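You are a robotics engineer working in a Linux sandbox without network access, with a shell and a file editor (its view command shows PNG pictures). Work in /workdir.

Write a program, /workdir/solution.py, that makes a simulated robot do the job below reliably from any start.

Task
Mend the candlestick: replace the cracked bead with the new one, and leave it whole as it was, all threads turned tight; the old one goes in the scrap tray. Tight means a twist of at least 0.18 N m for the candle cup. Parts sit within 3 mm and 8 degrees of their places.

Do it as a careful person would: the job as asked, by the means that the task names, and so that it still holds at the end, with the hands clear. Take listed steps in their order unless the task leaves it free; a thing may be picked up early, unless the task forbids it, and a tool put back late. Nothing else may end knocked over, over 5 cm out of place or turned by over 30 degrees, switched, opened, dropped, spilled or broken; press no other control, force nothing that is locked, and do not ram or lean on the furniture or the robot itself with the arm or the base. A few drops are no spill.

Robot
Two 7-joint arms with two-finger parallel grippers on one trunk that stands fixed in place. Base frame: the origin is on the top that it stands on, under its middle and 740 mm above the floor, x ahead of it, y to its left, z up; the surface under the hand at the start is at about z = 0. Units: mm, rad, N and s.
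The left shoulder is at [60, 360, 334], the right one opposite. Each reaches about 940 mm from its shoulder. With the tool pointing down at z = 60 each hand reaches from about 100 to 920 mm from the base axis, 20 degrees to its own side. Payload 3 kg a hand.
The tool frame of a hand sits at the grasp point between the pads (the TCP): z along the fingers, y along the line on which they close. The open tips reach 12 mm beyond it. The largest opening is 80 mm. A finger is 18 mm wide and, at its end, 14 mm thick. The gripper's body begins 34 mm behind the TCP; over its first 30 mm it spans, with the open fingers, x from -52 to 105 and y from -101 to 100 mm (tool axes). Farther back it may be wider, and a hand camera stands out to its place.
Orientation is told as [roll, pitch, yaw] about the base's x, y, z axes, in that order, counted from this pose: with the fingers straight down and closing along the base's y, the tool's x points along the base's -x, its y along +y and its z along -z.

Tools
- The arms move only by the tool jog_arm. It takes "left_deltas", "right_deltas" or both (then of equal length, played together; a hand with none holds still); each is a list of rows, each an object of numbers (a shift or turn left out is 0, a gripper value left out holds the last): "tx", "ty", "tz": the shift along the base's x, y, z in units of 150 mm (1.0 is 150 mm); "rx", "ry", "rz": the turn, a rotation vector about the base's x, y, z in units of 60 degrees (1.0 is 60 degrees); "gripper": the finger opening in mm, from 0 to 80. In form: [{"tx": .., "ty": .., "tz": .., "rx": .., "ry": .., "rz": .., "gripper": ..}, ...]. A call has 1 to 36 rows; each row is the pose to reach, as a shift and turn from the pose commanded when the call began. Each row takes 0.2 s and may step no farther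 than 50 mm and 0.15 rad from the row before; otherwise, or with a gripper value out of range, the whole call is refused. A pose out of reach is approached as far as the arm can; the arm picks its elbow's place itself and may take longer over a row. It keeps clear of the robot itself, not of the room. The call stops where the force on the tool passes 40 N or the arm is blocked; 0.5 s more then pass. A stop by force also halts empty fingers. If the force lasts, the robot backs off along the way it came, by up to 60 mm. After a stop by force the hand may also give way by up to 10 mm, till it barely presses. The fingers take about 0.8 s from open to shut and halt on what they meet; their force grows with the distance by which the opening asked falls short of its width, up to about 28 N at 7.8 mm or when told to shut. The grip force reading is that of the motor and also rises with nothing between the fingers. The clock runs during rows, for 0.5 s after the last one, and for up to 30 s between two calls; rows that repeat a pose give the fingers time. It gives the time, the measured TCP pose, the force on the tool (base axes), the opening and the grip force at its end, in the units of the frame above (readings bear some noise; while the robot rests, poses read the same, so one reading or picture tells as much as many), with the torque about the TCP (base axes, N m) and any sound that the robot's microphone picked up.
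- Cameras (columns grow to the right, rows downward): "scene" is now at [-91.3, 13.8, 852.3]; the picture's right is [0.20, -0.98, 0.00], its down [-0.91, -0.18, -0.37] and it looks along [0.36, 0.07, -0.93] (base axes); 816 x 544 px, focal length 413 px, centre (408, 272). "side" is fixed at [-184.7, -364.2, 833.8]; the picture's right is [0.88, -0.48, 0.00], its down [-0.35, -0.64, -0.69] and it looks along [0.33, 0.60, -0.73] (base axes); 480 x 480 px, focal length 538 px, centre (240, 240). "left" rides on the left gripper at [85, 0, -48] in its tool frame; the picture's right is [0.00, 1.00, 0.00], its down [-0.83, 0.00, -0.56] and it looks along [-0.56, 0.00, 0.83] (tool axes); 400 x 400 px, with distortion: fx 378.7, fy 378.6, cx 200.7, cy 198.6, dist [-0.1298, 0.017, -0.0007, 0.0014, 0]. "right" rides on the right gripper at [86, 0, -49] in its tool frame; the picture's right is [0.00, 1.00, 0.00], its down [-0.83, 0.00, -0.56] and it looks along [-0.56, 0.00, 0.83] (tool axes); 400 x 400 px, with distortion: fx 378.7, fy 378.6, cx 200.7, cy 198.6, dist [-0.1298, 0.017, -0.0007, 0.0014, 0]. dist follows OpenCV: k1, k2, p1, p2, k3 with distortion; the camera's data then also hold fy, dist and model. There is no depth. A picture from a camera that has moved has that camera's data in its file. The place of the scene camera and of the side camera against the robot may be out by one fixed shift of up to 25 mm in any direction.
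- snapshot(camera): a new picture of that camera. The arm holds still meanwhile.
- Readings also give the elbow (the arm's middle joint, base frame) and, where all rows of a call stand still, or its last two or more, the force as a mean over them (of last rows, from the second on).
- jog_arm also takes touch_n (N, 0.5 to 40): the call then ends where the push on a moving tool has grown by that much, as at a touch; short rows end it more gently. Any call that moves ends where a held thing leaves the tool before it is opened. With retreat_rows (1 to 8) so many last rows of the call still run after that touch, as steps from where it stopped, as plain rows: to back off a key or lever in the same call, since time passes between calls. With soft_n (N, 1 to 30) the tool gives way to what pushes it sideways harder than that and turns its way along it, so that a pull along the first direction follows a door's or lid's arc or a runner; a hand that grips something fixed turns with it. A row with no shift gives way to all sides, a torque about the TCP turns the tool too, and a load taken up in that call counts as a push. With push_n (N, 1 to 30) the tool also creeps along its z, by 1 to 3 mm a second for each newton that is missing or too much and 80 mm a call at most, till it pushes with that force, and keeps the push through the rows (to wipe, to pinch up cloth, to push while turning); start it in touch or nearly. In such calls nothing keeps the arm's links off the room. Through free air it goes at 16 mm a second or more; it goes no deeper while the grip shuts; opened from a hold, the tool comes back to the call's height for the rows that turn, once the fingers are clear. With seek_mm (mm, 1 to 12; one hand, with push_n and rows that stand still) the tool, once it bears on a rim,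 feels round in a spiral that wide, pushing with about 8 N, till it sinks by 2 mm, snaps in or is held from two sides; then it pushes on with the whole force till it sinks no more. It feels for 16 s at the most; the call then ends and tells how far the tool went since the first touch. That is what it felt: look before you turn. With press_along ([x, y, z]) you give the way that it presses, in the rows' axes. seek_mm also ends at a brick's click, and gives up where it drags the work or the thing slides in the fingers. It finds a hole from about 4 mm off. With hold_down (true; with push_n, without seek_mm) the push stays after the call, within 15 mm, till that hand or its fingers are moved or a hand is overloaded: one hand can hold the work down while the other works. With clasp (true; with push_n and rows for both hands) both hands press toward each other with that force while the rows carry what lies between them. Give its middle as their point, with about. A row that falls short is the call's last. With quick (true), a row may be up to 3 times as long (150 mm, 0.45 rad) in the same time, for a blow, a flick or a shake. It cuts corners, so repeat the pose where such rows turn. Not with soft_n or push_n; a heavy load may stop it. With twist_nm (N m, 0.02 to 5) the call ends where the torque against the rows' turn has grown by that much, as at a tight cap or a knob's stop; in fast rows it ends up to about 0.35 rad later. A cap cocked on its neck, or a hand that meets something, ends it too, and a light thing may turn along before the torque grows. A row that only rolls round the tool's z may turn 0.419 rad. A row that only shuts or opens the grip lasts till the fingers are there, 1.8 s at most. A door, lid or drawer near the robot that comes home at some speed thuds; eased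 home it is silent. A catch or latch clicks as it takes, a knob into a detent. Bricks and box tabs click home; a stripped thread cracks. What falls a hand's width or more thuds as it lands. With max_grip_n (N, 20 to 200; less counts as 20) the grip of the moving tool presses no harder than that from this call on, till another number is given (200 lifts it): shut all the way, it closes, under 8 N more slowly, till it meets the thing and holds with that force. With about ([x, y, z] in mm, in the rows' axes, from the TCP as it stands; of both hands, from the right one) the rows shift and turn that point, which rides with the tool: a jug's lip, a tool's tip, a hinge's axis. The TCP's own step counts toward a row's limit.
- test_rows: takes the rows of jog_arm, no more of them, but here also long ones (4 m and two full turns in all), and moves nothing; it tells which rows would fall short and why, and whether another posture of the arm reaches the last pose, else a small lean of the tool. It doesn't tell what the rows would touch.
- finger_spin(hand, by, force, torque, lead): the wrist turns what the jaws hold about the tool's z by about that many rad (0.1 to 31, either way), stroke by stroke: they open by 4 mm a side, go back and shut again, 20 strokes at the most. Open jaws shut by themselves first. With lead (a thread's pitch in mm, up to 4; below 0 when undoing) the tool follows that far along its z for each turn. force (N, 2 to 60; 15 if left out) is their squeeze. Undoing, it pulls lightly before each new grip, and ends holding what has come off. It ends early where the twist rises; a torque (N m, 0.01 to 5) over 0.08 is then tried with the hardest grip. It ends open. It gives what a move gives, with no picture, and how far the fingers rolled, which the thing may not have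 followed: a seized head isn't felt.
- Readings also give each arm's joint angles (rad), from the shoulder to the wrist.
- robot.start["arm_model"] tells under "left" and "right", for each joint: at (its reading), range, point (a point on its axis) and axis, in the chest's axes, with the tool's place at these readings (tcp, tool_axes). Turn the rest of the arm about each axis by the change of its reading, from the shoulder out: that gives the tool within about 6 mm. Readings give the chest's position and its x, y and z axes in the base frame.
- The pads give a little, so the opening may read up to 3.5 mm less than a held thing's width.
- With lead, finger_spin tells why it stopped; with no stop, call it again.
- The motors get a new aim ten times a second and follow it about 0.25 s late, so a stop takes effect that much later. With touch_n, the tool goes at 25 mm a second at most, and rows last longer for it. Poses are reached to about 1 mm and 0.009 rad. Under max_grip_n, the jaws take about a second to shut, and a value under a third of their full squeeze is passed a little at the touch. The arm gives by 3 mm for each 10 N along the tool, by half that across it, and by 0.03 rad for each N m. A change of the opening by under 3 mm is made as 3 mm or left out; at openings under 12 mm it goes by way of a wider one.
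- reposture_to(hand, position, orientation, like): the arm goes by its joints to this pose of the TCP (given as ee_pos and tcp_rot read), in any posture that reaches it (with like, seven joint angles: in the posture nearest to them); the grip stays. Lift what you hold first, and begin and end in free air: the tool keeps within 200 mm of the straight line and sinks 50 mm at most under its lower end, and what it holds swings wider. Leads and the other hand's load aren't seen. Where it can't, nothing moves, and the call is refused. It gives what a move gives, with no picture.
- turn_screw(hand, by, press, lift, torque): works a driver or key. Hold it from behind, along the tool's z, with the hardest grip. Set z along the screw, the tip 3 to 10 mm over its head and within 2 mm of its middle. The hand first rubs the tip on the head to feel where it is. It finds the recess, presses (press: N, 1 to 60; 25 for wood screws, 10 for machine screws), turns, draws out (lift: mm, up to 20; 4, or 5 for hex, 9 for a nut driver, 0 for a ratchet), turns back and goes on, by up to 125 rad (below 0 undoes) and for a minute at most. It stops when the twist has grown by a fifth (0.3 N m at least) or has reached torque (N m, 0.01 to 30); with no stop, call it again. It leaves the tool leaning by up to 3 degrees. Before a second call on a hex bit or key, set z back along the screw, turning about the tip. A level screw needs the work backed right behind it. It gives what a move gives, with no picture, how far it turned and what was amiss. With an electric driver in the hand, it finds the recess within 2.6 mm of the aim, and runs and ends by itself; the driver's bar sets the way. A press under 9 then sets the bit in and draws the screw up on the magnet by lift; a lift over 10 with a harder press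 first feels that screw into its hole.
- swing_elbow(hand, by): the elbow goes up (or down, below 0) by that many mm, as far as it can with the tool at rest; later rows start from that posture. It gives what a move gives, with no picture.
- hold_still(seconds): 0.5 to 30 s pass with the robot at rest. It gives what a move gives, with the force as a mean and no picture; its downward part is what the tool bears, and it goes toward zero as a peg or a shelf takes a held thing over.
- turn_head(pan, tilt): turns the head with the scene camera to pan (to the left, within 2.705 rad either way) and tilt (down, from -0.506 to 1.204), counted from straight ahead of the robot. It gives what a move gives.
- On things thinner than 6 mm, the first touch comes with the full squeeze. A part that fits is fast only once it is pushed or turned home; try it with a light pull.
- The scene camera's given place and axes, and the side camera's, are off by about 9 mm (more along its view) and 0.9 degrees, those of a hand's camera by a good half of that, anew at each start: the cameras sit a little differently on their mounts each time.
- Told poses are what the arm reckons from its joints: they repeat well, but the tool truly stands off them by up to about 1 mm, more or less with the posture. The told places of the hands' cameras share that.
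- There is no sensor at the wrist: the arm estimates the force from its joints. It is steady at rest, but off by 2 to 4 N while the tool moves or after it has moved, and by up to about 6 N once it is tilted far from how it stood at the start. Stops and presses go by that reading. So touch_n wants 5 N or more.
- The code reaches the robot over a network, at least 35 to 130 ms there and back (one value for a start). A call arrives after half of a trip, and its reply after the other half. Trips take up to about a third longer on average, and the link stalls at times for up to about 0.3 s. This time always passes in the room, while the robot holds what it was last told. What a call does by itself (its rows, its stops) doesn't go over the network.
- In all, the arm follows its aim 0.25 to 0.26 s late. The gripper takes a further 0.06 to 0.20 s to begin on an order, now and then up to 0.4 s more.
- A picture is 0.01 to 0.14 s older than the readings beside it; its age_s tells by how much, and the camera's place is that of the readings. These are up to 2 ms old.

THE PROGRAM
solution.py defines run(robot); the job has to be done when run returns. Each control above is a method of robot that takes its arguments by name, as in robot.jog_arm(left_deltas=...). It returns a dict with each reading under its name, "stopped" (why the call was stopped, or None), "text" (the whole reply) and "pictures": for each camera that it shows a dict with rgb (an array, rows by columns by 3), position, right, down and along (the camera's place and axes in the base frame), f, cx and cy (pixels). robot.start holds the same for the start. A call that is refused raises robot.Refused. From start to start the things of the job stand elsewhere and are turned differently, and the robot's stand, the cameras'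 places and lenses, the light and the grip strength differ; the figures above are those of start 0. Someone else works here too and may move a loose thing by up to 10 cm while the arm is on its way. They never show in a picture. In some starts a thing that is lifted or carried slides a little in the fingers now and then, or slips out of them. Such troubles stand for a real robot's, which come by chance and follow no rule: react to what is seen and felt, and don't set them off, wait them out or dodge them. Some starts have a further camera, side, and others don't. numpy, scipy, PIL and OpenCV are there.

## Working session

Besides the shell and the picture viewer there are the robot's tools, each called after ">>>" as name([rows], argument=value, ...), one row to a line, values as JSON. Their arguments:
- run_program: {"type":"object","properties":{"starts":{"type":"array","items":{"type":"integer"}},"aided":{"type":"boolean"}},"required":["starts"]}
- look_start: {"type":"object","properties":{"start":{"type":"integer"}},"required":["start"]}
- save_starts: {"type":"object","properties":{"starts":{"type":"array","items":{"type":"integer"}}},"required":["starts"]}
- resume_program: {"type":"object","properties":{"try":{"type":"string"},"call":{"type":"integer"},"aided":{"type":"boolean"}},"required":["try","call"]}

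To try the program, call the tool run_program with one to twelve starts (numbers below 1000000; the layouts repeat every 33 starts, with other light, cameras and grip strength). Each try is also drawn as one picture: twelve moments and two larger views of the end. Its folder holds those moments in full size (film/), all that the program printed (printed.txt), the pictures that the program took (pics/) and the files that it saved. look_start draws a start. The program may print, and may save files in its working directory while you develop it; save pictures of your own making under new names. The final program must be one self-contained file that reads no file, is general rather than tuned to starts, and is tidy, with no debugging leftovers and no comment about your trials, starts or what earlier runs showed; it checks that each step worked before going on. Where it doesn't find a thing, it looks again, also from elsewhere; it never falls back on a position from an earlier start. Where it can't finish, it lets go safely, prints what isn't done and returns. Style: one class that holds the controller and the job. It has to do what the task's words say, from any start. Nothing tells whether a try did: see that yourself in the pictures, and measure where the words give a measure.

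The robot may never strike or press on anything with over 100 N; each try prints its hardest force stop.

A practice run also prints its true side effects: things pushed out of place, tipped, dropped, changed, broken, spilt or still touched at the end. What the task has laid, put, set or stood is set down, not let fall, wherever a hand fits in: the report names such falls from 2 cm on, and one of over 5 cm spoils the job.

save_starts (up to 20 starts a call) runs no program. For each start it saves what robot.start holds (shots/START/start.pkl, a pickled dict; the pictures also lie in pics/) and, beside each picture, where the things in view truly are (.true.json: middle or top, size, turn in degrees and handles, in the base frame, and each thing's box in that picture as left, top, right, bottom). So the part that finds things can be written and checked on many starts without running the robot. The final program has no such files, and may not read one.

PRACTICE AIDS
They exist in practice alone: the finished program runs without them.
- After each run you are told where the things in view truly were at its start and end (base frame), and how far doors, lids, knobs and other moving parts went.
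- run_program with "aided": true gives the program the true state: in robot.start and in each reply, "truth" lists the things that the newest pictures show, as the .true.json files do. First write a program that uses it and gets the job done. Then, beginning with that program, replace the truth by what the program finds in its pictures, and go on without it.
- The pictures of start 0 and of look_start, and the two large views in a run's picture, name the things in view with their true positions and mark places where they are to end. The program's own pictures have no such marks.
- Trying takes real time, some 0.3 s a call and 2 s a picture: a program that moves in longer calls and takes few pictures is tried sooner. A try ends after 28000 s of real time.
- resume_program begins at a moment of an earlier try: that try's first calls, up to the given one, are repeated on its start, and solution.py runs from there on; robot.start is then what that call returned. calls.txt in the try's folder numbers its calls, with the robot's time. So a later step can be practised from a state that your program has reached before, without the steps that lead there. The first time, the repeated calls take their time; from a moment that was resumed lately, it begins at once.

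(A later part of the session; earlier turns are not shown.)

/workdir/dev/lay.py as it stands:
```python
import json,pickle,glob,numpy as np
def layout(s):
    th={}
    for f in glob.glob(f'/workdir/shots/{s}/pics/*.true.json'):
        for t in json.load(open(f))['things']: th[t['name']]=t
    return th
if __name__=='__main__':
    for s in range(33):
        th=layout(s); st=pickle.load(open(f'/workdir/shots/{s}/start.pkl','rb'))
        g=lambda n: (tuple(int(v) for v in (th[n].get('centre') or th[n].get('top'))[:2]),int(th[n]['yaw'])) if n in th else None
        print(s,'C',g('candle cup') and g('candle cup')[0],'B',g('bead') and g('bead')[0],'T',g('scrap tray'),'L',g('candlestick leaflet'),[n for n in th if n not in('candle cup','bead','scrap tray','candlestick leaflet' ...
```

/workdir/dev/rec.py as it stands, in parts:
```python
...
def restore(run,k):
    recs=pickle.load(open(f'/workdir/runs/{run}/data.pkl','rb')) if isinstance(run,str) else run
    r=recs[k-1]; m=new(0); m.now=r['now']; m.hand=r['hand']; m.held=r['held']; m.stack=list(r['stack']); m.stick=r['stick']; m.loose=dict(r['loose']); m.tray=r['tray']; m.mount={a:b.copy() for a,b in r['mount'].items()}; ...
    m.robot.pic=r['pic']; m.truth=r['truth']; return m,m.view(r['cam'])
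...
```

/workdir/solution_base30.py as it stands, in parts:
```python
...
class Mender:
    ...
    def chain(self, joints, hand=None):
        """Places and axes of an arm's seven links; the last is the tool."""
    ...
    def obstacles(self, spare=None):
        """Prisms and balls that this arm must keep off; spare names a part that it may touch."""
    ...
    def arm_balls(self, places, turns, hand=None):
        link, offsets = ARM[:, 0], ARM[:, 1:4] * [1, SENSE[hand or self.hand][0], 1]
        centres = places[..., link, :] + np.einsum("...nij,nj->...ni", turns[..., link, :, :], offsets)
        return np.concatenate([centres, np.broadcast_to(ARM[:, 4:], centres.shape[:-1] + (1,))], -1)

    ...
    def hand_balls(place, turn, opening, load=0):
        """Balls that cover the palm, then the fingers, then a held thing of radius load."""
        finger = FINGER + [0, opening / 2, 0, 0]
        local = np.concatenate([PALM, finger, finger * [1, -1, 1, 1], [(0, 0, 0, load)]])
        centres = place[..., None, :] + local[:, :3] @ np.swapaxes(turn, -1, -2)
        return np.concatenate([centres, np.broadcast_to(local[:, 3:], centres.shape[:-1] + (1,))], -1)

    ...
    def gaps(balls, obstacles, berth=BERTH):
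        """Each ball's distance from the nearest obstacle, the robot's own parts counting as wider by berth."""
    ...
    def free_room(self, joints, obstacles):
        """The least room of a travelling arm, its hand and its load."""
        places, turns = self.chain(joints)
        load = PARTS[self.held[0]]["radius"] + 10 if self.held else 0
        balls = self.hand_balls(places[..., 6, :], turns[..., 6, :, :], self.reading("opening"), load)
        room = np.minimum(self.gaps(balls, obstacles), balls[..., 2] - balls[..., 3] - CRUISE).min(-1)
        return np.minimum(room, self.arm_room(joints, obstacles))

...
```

```bash
cd /workdir; cat dev/ed.py; grep -n "passed\|force" runs/029_start43/log.txt | cut -c1-400 | head; n=$(grep -n "stopped on its way" runs/029_start43/log.txt | head -1 | cut -d: -f1); sed -n "$((n-22)),$((n+8))p" runs/029_start43/log.txt | cut -c1-330
```

```text
def sub(path, old, new):
    path={'A':'a1_head','S':'a2_shapes','B':'b_plan','C':'c_see','D':'d_look','E':'e_job'}[path]
    path=f'/workdir/src/{path}.py'
    s=open(path).read()
    assert s.count(old)==1, (path, s.count(old), old)
    open(path,'w').write(s.replace(old,new))
def between(path, a, b, new):
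    path={'A':'a1_head','S':'a2_shapes','B':'b_plan','C':'c_see','D':'d_look','E':'e_job'}[path]
    path=f'/workdir/src/{path}.py'
    s=open(path).read(); i=s.index(a); j=s.index(b,i) if b else len(s)
    open(path,'w').write(s[:i]+new+s[j:])
147:      [143] reposture_to {'hand': 'right'} p[125.5, 63.0, 152.8] yaw 1.79 F[-0.5, 0.2, 2.0] M[0.09, 0.03, 0.01] op 42.0 [0.859, 0.812, 0.92, 1.881, -0.833, 2.046, 0.173] stopped (right hand): the force on the tool passed its limit at 40 N (the readings are from after the stop); t 
148:Trouble: the arm was stopped on its way: stopped (right hand): the force on the tool passed its limit at 40 N (the readings are from after the stop); the commanded pose is now the measured one.
179:      [170] jog_arm {'touch_n': 6} p[144.0, -161.4, 23.0] yaw 0.26 F[-1.6, -0.3, 2.0] M[-0.06, -0.23, 0.16] op 38.1 [0.965, 0.258, -0.002, 2.843, 0.672, 0.728, 0.04] stopped in row 3 (right hand): the force on the tool changed by as much as was asked; the commanded pose now l 
213:      [203] jog_arm {'touch_n': 6} p[211.0, 2.4, 21.4] yaw 1.04 F[0.9, -0.3, 4.3] M[-0.11, 0.13, 0.31] op 38.6 [0.518, 0.459, 0.403, 2.546, -1.777, 0.14, 1.587] stopped in row 3 (right hand): the force on the tool changed by as much as was asked; the commanded pose now l 
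232:      [223] jog_arm {'touch_n': 10} p[153.1, 122.7, 90.0] yaw -2.09 F[-1.8, 0.0, 4.8] M[-0.11, -0.2, 0.14] op 38.4 [0.414, 0.463, 0.852, 2.438, -2.025, 0.422, -1.127] stopped in row 17 (right hand): the force on the tool changed by as much as was asked; the commanded pose now  
      [121] picture 18 right
   held True (small, [1.93, 0.38, 1.09], [0.64, -0.0, -0.77]) world [289.85, -123.22, 62.9] tilt 0.2 true [289, -123, 62] y-178 t2
      [122] jog_arm {'touch_n': 14} p[273.0, -97.5, 25.6] yaw -1.05 F[-0.4, -2.4, 2.1] M[-0.13, -0.29, 0.11] op 32.2  None 
      [123] jog_arm {'touch_n': 10} p[271.0, -91.9, 19.8] yaw -1.05 F[-0.2, -2.0, 2.5] M[-0.15, -0.04, 0.08] op 32.2  None 
      [124] jog_arm {'touch_n': 6} p[270.4, -92.3, 15.9] yaw -1.05 F[-0.8, -1.3, 2.3] M[-0.1, -0.18, 0.09] op 32.2  None 
      [127] picture 19 right
      locate small ([265.08, -87.4, 13.0], 0.00, 0.91) true [266, -88, 13] y-178 t0
   loose small ([266.52, -87.83, 13.0], [0.0, -0.0, 1.0]) true [266, -88, 13] y-178 t0
[127] t=217 cpu=14 take_bead (flat) right
      route 3
   entered row 4 q [1.4, 0.58, -0.13, 1.66, 0.21, 1.6, 0.15] p [176.0, 159.9, 167.4] t=225
      [132] picture 20 right
      fit [-0.07, -0.25, 0.0, 0.0, 0.0, 0.0, -0.0, -0.0, 0.33] support [1.0, 0.0, 0.0, 1.0, 0.56]
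   stick [156.37, 125.79, 0.0] top [156.36, 126.12, 117.5] true [156, 127, 81] y-58 t0 [156, 127, 118] y-57 t0
      [135] jog_arm {'touch_n': 10} p[156.1, 126.4, 121.6] yaw 1.05 F[-2.7, -0.2, 2.1] M[0.08, -0.11, 0.08] op 60.2  None 
   seized (flat, [-2.53, -0.0, 3.23], [0.65, 0.0, -0.76]) op 42.0 grip 29.1 true [156, 127, 118] y-57 t0 foot [156, 127, 81] y-58 t0
[137] t=234 cpu=15 park () right
      route 4
      [140] reposture_to REFUSED it found no way there; nothing moved
      hop False from [0.81, 0.73, 0.89, 1.93, -0.55, 2.05, 0.52] to [0.78, 0.9, 1.04, 1.89, -0.76, 1.87, 0.3] got  room 1 1
      route 3
      [143] reposture_to {'hand': 'right'} p[125.5, 63.0, 152.8] yaw 1.79 F[-0.5, 0.2, 2.0] M[0.09, 0.03, 0.01] op 42.0 [0.859, 0.812, 0.92, 1.881, -0.833, 2.046, 0.173] stopped (right hand): the force on the tool passed its limit at 40 N (the readings are from after the stop); t 
Trouble: the arm was stopped on its way: stopped (right hand): the force on the tool passed its limit at 40 N (the readings are from after the stop); the commanded pose is now the measured one.
[143] t=241 cpu=16 park () right
   entered row 76 q [0.83, 1.0, 1.01, 1.85, -0.91, 1.64, 0.2] p [40.5, 123.5, 62.4] t=242
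      [145] picture 21 right
   held True (flat, [-1.66, -0.26, 1.93], [0.65, 0.0, -0.76]) world [40.71, 123.64, 59.85] tilt 0.1 true [40, 124, 58] y1 t4
      [146] jog_arm {'touch_n': 14} p[57.1, 94.9, 26.5] yaw 2.10 F[-1.1, -0.3, 4.6] M[0.11, -0.1, 0.12] op 42.0  None 
      [147] jog_arm {'touch_n': 10} p[60.2, 89.6, 19.5] yaw 2.10 F[-0.7, 1.3, 4.8] M[-0.05, 0.09, 0.23] op 42.0  None 
      [148] jog_arm {'touch_n': 6} p[60.3, 89.8, 16.3] yaw 2.10 F[-0.5, 0.3, 4.8] M[0.19, 0.18, 0.33] op 42.0  None 
      [151] picture 22 right
```

```bash
cd /workdir; cat dev/mock.py; cat dev/rec.py
```

```text
from vload import *
from lay import layout
import io,contextlib
class Bot:
    class Refused(Exception): pass
    def __init__(s,n):
        s.start=pickle.load(open(f'/workdir/shots/{n}/start.pkl','rb')); s.st={k:v for k,v in s.start.items() if k not in('pictures','truth')}; s.calls=0; s.worst=(99,''); s.path=0
    def setq(s,h,q):
        m=s.m; pl,tu=m.chain(q,h); s.st=dict(s.st); s.st[h+'_joint angles']=list(q); s.st[h+'_ee_pos']=list(pl[6]); s.st[h+'_tcp_rot']=list(Rotation.from_matrix(tu[6]@DOWN).as_euler('xyz'))
    def reposture_to(s,hand,position,like,orientation):
        s.calls+=1; s.path+=np.linalg.norm((np.array(like)-s.st[hand+'_joint angles'])*EFFORT); s.setq(hand,np.array(like)); s.m.flip+=abs(like[4])>1.9; return s.st
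    def turn_head(s,**k): return s.st
    def jog_arm(s,**k):
        s.calls+=1; m=s.m; h=m.hand; p,R=m.pose(); q=m.joints(); s.st=dict(s.st,stopped=None)
        for r in k[h+'_deltas']:
            if 'gripper' in r:
                s.st[h+'_opening']=r['gripper'] if r['gripper'] else PARTS[m.gripping]['width']-1.; s.st[h+'_grip_force']=30
                s.st[h+'_moment']=[0,0,0 if r['gripper'] else .3]; continue
            P=p+150*np.array([r['tx'],r['ty'],r['tz']]); T=Rotation.from_rotvec(np.array([r['rx'],r['ry'],r['rz']])*np.pi/3).as_matrix()@R
            q2=m.follow(m.follow(q,P,T),P,T)
            if m.slack(q2)<-0.005: print('   LIMIT',q2.round(2)); break
            q=q2; s.setq(h,q)
        return s.st
class M(Mender):
    flip=0
    def truth(m,t):
        tr=t['scrap tray']; m.T=dict(stick=np.array([*t['candle cup']['centre'][:2],0.]),tray=(*(tr.get('top') or tr['centre'])[:2],math.radians(tr['yaw'])),new=np.array(t['bead']['centre']))
        l=t.get('candlestick leaflet'); m.T['leaflet']=l and (*l['centre'][:2],math.radians(l['yaw']))
    def view(m,camera=None): return dict(axes=np.eye(3))
    def notice(m,view,name,centre=0,radius=0):
        if name=='new': m.loose[name]=m.T[name],UP
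        elif name in m.T: setattr(m,name,m.T[name])
        return True
    def seize(m,name,*a): m.gripping=name; return super().seize(name,*a)
    def fit_stick(m,views,stack,*a,**k): return m.stack_bodies(m.T['stick'],stack), np.ones(7)*(m.stick[2]<5)
    def sight_loose(m,view,name): return m.loose[name]
    def sight_held(m,view): return True
    def bare(m,view,spots,radius): return np.ones(len(spots),bool)
def play(n,edit=None,quiet=True):
    b=Bot(n); m=b.m=M(b); m.truth(layout(n)); t0=time.time()
    for h in HANDS: b.setq(h,np.array(b.st[h+'_joint angles']))
    m.now=b.st
    if edit: edit(m)
    log=[]
    for name in ('calibrate','unscrew','take_bead','pick','park','scrap','thread','tighten','take_over'):
        def g(*a,f=getattr(m,name),name=name):
            log.append(name[:4]+''.join('.'+x[:2] for x in a))
            try: return f(*a)
            except Exception as e: log[-1]+='!'+m.hand[0]+('' if isinstance(e,LookupError) else str(e)[-14:]); raise
        setattr(m,name,g)
    f=io.StringIO()
    with contextlib.redirect_stdout(f): m.run()
    out=f.getvalue(); L=[]
    for l in log:
        if L and L[-1][0]==l: L[-1][1]+=1
        else: L.append([l,1])
    s=' '.join(l+(f'*{c}' if c>1 else '') for l,c in L)
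    print(n,'OK' if m.tight else 'FAIL',m.T['stick'][:2].round(),m.T['new'][:2].round(),m.hand[0],'calls',b.calls,f'path {b.path:.0f} flips {m.flip} limit {out.count("LIMIT")} tr {out.count("Trouble")} {time.time()-t0:.0f}s',s[:420] if out.count('Trouble') or not quiet else '',flush=True)
    return m
if __name__=='__main__':
    from multiprocessing import Pool
    def job(n): play(n)
    Pool(2).map(job,[int(a) for a in sys.argv[1:]] or range(33),1)
from vload import *
def restore(run,k):
    recs=pickle.load(open(f'/workdir/runs/{run}/data.pkl','rb')) if isinstance(run,str) else run
    r=recs[k-1]; m=new(0); m.now=r['now']; m.hand=r['hand']; m.held=r['held']; m.stack=list(r['stack']); m.stick=r['stick']; m.loose=dict(r['loose']); m.tray=r['tray']; m.mount={a:b.copy() for a,b in r['mount'].items()}; m.cast=dict(r['cast'])
    m.robot.pic=r['pic']; m.truth=r['truth']; return m,m.view(r['cam'])
if __name__=='__main__':
    recs=pickle.load(open(f'/workdir/runs/{sys.argv[1]}/data.pkl','rb')); ims=[]
    for k in sys.argv[2:]:
        m,v=restore(recs,int(k))
        if m.held: print(k,m.sight_held(v),m.held)
        try: m.sight_stick(v) if np.linalg.norm(m.pose()[0][:2]-m.stick[:2])<60 else None
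        except RuntimeError as e: print(e)
        im=draw(m,v,m.bodies(),k=1.6); cv2.putText(im,k,(5,20),0,.7,(0,255,255),2); ims.append(cv2.resize(im,(640,640)))
    sheet(ims,3)
```

```bash
cd /workdir/dev; cat vload.py | head -30; cat > /tmp/t1.py <<'EOF'
import sys; sys.path.insert(0,'/workdir/dev')
from rec import *
from lay import layout
m,v=restore('029_start43',20)
l=layout(43%33)['candlestick leaflet']; m.leaflet=(*l['centre'][:2],math.radians(l['yaw'])); m.overview=v; m.stack=m.stack[:-1]; m.held=('flat',np.zeros(3),UP)
print(m.leaflet, m.loose)
ob=m.obstacles()
for q in ([0.81, 0.73, 0.89, 1.93, -0.55, 2.05, 0.52],[0.859, 0.812, 0.92, 1.881, -0.833, 2.046, 0.173],[0.78, 0.9, 1.04, 1.89, -0.76, 1.87, 0.3],[0.83, 1.0, 1.01, 1.85, -0.91, 1.64, 0.2]):
    q=np.array(q); pl,tu=m.chain(q); b=np.r_[m.arm_balls(pl,tu)[5:],m.hand_balls(pl[6],tu[6],42,32)]
    g=m.gaps(b,ob,0); i=g.argmin(); 
    k=[m.gaps(b[i:i+1],(ob[0][j:j+1],ob[1][:1]+1e4),0)[0] for j in range(len(ob[0]))]
    print(pl[6].round(), 'ball',i,b[i].round(),'gap',g[i].round(1),'prism',ob[0][np.argmin(k)].round(1),min(k).round(1),'free',m.free_room(q,ob).round(1))
EOF
python3 /tmp/t1.py; grep -n "locate leaflet" ../runs/029_start43/log.txt
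```

```text
import sys,pickle,time,json,glob; sys.path.insert(0,'/workdir/dev')
import os
SRC=''.join(open(f).read() for f in sorted(glob.glob('/workdir/src/*.py')))
exec(SRC)
class Pic:
    class Refused(Exception): pass
    def __init__(s,n=0): s.start=pickle.load(open(f'/workdir/shots/{n}/start.pkl','rb'))
    def snapshot(s,camera): return {'pictures':{camera:s.pic}}
def new(n=0):
    m=Mender(Pic(n)); m.now=dict(m.now)
    if not hasattr(m,'cast'): m.cast={}; m.mount={c:np.zeros(6) for c in('left','right','scene','side')}
    return m
def load(m,png,opening=80,tool=None):
    c=json.load(open(png[:-4]+'.json')); c['rgb']=cv2.imread(png)[:,:,::-1]; cam=png[:-4].split('_')[-1]; m.robot.pic=c
    if cam in HANDS:
        A=np.array([c['right'],c['down'],c['along']]).T; L=np.array([[0,1,0],[-.829,0,-.559],[-.559,0,.829]]).T
        R=A@L.T; p=np.array(c['position'])-R@[86,0,-49]
        m.now[cam+'_ee_pos']=p; m.now[cam+'_tcp_rot']=Rotation.from_matrix(R@DOWN).as_euler('xyz'); m.now[cam+'_opening']=opening
    return m.view(cam)
def draw(m,view,bodies,others=(),k=2,reach=3):
    im=cv2.resize(np.ascontiguousarray((255*(view['rgb'][:,:,::-1]/255)**.8).astype(np.uint8)),None,fx=k,fy=k,interpolation=cv2.INTER_CUBIC)
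    for i,pts,n,col in m.outlines(view,bodies,others)[0]:
        uv=m.project(view,bodies[i][1]+pts@bodies[i][2].T); off,ok=m.edges(view,uv,n,col,reach)
        for p,nn,o,g in zip(uv,n,off,ok):
            q=((p+.5)*k-.5); e=((p+nn*o*5+.5)*k-.5)
            if g: cv2.line(im,tuple(np.round(q).astype(int)),tuple(np.round(e).astype(int)),(255,255,0),1)
            cv2.circle(im,tuple(np.round(q).astype(int)),1,(0,255,0) if g and abs(o)<1.2 else (0,0,255),-1)
    return im
def sheet(ims,cols,out='/workdir/view/m.png'):
    ims=list(ims)+[ims[0]*0]*(-len(ims)%cols); cv2.imwrite(out,np.vstack([np.hstack(ims[i:i+cols]) for i in range(0,len(ims),cols)]))
(374.0, 209.0, -1.6406094968746698) {'new': (array([110.4163149 , -20.48257427,  18.        ]), array([0., 0., 1.])), 'cup': (array([136.47336343, -27.43986017,  20.        ]), array([0., 0., 1.])), 'small': (array([266.52495908, -87.83363494,  13.00000128]), array([ 1.27081402e-07, -3.47489363e-08,  1.00000000e+00]))}
[107.  19. 174.] ball 29 [ 12.  46. 164.  17.] gap 20.1 prism [-21.   0.   0.  90.  20.   6.  91. 106.] 44.3 free 8.1
[125.  63. 153.] ball 24 [147. 131. 182.  17.] gap 4.1 prism [156.4 126.    0.    0.    0.    3.    0.  162. ] 4.1 free 4.1
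[ 66.  75. 124.] ball 16 [-20. 246. 267.  50.] gap 4.3 prism [-1110.     0.     0.  1000.  2000.     0.     0.   290.] 40.1 free 2.3
[ 40. 125.  64.] ball 16 [-39. 257. 247.  50.] gap 15.6 prism [-1110.     0.     0.  1000.  2000.     0.     0.   290.] 21.1 free -12.7
9:      locate leaflet ([384.05, 216.75, 0.0], -1.64, 0.93) true 
31:      locate leaflet ([377.46, 203.91, 0.0], -1.64, 0.93) true 
```

```bash
cd /workdir; cat > dev/slides.py <<'EOF'
import re,glob,sys,numpy as np
for f in sorted(sum((glob.glob(f'/workdir/runs/{p}*/log.txt') for p in sys.argv[1:]),[])):
    last=None; out=[]; n=0; drop=False
    for l in open(f):
        m=re.match(r'\s+seized \((\w+), (\[.*?\])',l)
        if m: last=(m[1],np.array(eval(m[2]))); drop=False
        if l.startswith('DROP'): drop=True
        m=re.match(r'\s+held (\w+) \((\w+), (\[.*?\]).*tilt ([\d.]+) true (.*)',l)
        if m and last:
            d=np.array(eval(m[3]))-last[1]; n+=1
            if np.linalg.norm(d)>2.5 or m[1]=='False' or float(m[4])>4: out.append(f"{m[2]} {m[1][0]} {d.round(1).tolist()} t{m[4]}")
            last=(m[2],np.array(eval(m[3])))
        m=re.match(r'\[\d+\] t=\d+ cpu=\d+ search \((\w+)',l)
        if m and last and last[0]==m[1] and not drop: out.append('LOST '+m[1]); last=None
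    if out: print(f.split('/')[3],n,'; '.join(out))
EOF
python3 dev/slides.py 02 031
```

```text
020_start10 9 flat T [0.8, -0.3, 0.1] t5.1
020_start11 10 cracked T [3.2, 1.0, -2.1] t0.4
020_start2 8 cracked T [0.4, 0.2, -1.2] t14.3
020_start22 40 cup T [3.4, -0.0, -3.0] t0.1; cup T [3.0, -0.4, -3.5] t0.2; cup T [3.1, -0.2, -3.7] t0.2; cup T [3.2, -0.2, -3.8] t0.0; cup T [3.0, 0.2, -3.6] t0.2; cup T [3.4, -0.5, -3.3] t0.2; cup T [3.2, 0.0, -3.6] t0.2
020_start4 10 cup T [2.6, -0.5, -1.9] t0.1; cup T [3.6, -0.2, -4.1] t0.2; cup T [-2.5, 0.0, 2.6] t0.0
020_start7 4 cup T [3.1, 0.4, -2.4] t0.1
026_start18 11 flat T [1.6, -0.2, -1.9] t0.1; cracked T [2.4, -0.7, -0.7] t0.1; new F [0.0, 0.0, 0.0] t0.1; new F [0.0, 0.0, 0.0] t0.2; LOST new; flat T [0.9, -0.2, -4.4] t0.1
026_start19 17 cracked T [0.4, -0.4, -1.0] t57.2
026_start2 18 cracked T [1.2, 0.2, -1.6] t14.1; cup T [1.3, -0.2, -2.2] t0.2
026_start25 11 LOST small
026_start9 9 small T [-4.6, -0.3, 3.2] t0.2; cracked T [1.8, 0.2, -2.1] t0.1
027_start14 56 flat T [-2.0, -0.1, 1.5] t0.4; cup F [0.0, 0.0, 0.0] t0.3; cup T [0.1, -0.5, 0.7] t31.7; LOST cup; cup F [0.0, 0.0, 0.0] t14.3; LOST cup; cup T [0.7, -0.5, 0.5] t80.3; cup T [1.1, -0.6, -0.1] t14.2
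027_start19 52 cracked T [0.1, -0.6, -1.2] t57.2; flat T [0.1, -0.2, 0.1] t13.6; cup T [-0.7, -1.0, -3.8] t0.2
027_start2 50 cracked T [0.4, 0.0, -1.1] t14.5
027_start22 24 LOST flat
028_start13 8 small T [-5.1, -0.2, 3.5] t0.2; small T [-7.1, 0.2, 6.6] t0.2; cup T [2.2, 0.2, 2.9] t0.3
028_start18 8 new T [2.3, -0.2, -3.8] t0.1
028_start23 8 cracked T [-6.5, -0.3, 8.6] t14.2
028_start24 8 cracked T [-0.4, 0.2, -0.6] t14.6
028_start26 8 small T [-4.0, 0.1, 3.0] t0.2
028_start30 8 new T [-2.3, -0.3, 1.4] t0.2
029_start34 2 small T [1.8, 0.3, -1.8] t6.9
029_start35 15 cracked T [0.2, 0.3, -1.1] t14.1; cup T [-1.0, 0.1, -0.4] t28.7; LOST cup; cup T [1.1, -0.3, -1.3] t80.3; LOST cup; cup T [1.2, -0.5, 0.2] t42.3; LOST cup; cup F [0.0, 0.0, 0.0] t80.2; LOST cup; cup T [-1.6, -0.2, -1.6] t57.0; cup T [1.2, 0.6, -0.1] t41.1; cup T [0.6, 0.3, -1.4] t80.1; cup F [0.0, 0.0, 0.0] t57.2
029_start37 9 cracked T [-6.3, 0.2, 7.5] t0.1
029_start43 8 LOST flat; LOST flat
031_start107 8 small T [-7.5, 0.0, 6.2] t0.1
```

```bash
cd /workdir; grep -h "seized (flat" runs/02[789]*/log.txt runs/031*/log.txt | awk '{z=$5; gsub(/[],]/,"",z); if (z>4.5) print $3,$4,$5,$10,$12}' | tr '\n' '|'; echo; for r in 029_start43 027_start22; do echo == $r; grep -n -A9 "seized (flat" runs/$r/log.txt | grep -v "fit \[" | cut -c1-200 | sed -n '11,48p'; done
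```

```text
[-5.41, 0.0, 5.65], 41.8 40.1|[-5.02, 0.0, 5.84], 42.6 39.3|[-5.27, 0.0, 6.15], 42.2 39.0|[-5.26, -0.0, 6.29], 42.5 34.1|[-4.7, 0.0, 6.25], 42.2 24.3|[-4.71, -0.0, 6.63], 42.5 29.6|[-5.21, 0.0, 5.94], 42.6 31.2|[-5.22, 0.0, 6.19], 42.0 42.7|[-5.52, -0.0, 6.34], 42.5 26.4|[-5.46, 0.0, 6.13], 42.4 33.9|[-5.26, 0.0, 6.03], 42.2 37.9|[-5.22, -0.0, 6.45], 42.6 26.0|[-4.86, -0.0, 6.24], 42.6 26.8|[-5.16, -0.0, 6.24], 42.6 28.0|[-4.44, -0.0, 5.67], 42.4 43.9|[-4.84, -0.0, 6.26], 42.4 27.8|[-4.82, -0.0, 6.14], 42.1 43.1|[-4.97, 0.0, 6.67], 42.2 30.6|[-5.35, 0.0, 6.47], 42.6 25.1|[-5.41, -0.0, 6.16], 42.4 24.8|[-5.07, 0.0, 6.45], 42.0 28.8|[-4.83, -0.0, 6.13], 42.3 41.7|[-5.08, 0.0, 5.92], 42.0 29.3|[-4.31, -0.0, 6.62], 42.6 29.2|[-3.37, 0.0, 6.22], 42.3 28.9|[-4.08, -0.0, 5.97], 42.6 28.9|[-5.2, -0.0, 6.34], 42.0 28.7|[-5.43, 0.0, 6.28], 42.6 35.2|[-5.04, 0.0, 5.69], 42.1 24.8|
== 029_start43
--
245:   seized (flat, [-5.08, 0.0, 5.92], [0.64, 0.0, -0.76]) op 42.0 grip 29.3 true [61, 90, 10] y1 t0 foot [156, 127, 81] y-58 t0
246-[239] t=387 cpu=29 thread () right
247-      route 3
248-      [241] reposture_to {'hand': 'right'} p[178.5, 80.1, 201.3] yaw 1.24 F[-2.5, -0.1, 2.6] M[-0.16, -0.1, 0.12] op 0.0 [0.627, 0.44, 0.864, 1.997, -0.499, 1.609, 0.38] stopped (right hand): the 
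249-Trouble: the arm was stopped on its way: stopped (right hand): the held thing left the tool; the commanded pose is now the measured one.
250-[243] t=394 cpu=30 search (flat) right
251-   entered row 9 q [1.07, -0.09, 0.24, 2.43, 0.03, 0.8, -1.07] p [182.8, 100.2, 243.6] t=397
252-      [246] picture 35 right
254-      [247] picture 36 right
--
282:   seized (flat, [-4.31, -0.0, 6.62], [0.52, -0.0, -0.85]) op 42.6 grip 29.2 true [192, -60, 10] y4 t1 foot [156, 127, 81] y-58 t0
283-[271] t=435 cpu=33 thread () right
284-      route 2
285-      [272] reposture_to {'hand': 'right'} p[164.6, 1.2, 111.9] yaw -1.43 F[-0.4, -0.8, 1.9] M[0.0, -0.17, 0.27] op 0.0 [0.67, 0.003, 0.681, 2.763, 1.908, 0.288, 0.901] stopped (right hand): the h
286-Trouble: the arm was stopped on its way: stopped (right hand): the held thing left the tool; the commanded pose is now the measured one.
287-[274] t=440 cpu=33 search (flat) right
288-   entered row 8 q [0.8, -0.13, 0.52, 2.45, 0.09, 0.81, -0.84] p [175.5, 94.3, 243.8] t=444
289-      [277] picture 42 right
291-      [278] picture 43 right
--
305:   seized (flat, [-3.37, 0.0, 6.22], [0.34, 0.0, -0.94]) op 42.3 grip 28.9 true [156, 0, 10] y-60 t0 foot [156, 127, 81] y-58 t0
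306-[293] t=468 cpu=35 park () right
307-      route 3
308-   entered row 12 q [1.08, 0.65, 0.22, 1.86, 0.29, 0.77, 1.03] p [199.1, 240.4, 72.7] t=472
309-      [297] picture 46 right
310-   held True (flat, [-4.01, -0.14, 5.76], [0.34, 0.0, -0.94]) world [200.89, 240.28, 65.91] tilt 0.1 true [200, 240, 66] y-120 t0
311-      [298] jog_arm {'touch_n': 14} p[180.7, 240.4, 27.0] yaw 0.00 F[-0.7, 0.0, 2.6] M[-0.14, -0.26, 0.2] op 42.3  None 
312-      [299] jog_arm {'touch_n': 10} p[178.3, 239.9, 19.1] yaw 0.00 F[-1.7, -0.7, 3.8] M[-0.12, -0.3, 0.03] op 42.3  None 
313-      [300] jog_arm {'touch_n': 6} p[178.6, 240.7, 16.6] yaw 0.00 F[-2.0, -1.4, 6.2] M[-0.04, -0.3, 0.02] op 42.3  None 
314-      [303] picture 47 right
--
323:   seized (flat, [-4.08, -0.0, 5.97], [0.34, -0.0, -0.94]) op 42.6 grip 28.9 true [180, 241, 10] y-120 t0 foot [156, 127, 81] y-58 t0
324-[310] t=490 cpu=37 park () right
325-      route 3
326-      [311] reposture_to REFUSED it found no way there; nothing moved
327-      hop False from [1.07, 0.67, 0.23, 1.81, 0.22, 0.85, 0.96] to [0.68, 0.37, 0.67, 1.95, -0.15, 1.26, -0.86] got  room 34 73
328-      route 3
== 027_start22
--
287:   seized (flat, [-4.7, 0.0, 6.25], [0.65, 0.0, -0.76]) op 42.2 grip 24.3 true [123, -67, 10] y-57 t0 foot [203, 145, 81] y-118 t0
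288-      route 3
289-   entered row 22 q [0.54, 0.2, 0.53, 2.31, 0.85, 0.86, 0.94] p [230.8, 129.0, 189.0] t=494
290-      [328] picture 42 right
291-   held True (flat, [-3.58, -0.14, 5.09], [0.65, 0.0, -0.76]) world [230.25, 129.18, 182.81] tilt 0.0 true [230, 129, 182] y-108 t0
293-   stick [202.18, 145.55, 0.0] top [202.43, 145.73, 90.0] true [203, 145, 81] y-118 t0 [203, 145, 90] y-99 t0
294-      [331] jog_arm {'touch_n': 6} p[202.8, 145.4, 168.6] yaw -0.52 F[0.8, -0.3, 0.7] M[0.0, 0.06, 0.11] op 42.2  None 
295-PECK flat 6 0.5 err [0.1, 0.0, -9.1] in t 2.4 [202, 146, 161] y-108 t0 [203, 145, 81] y-118 t0  None
296-      [334] picture 43 right
```

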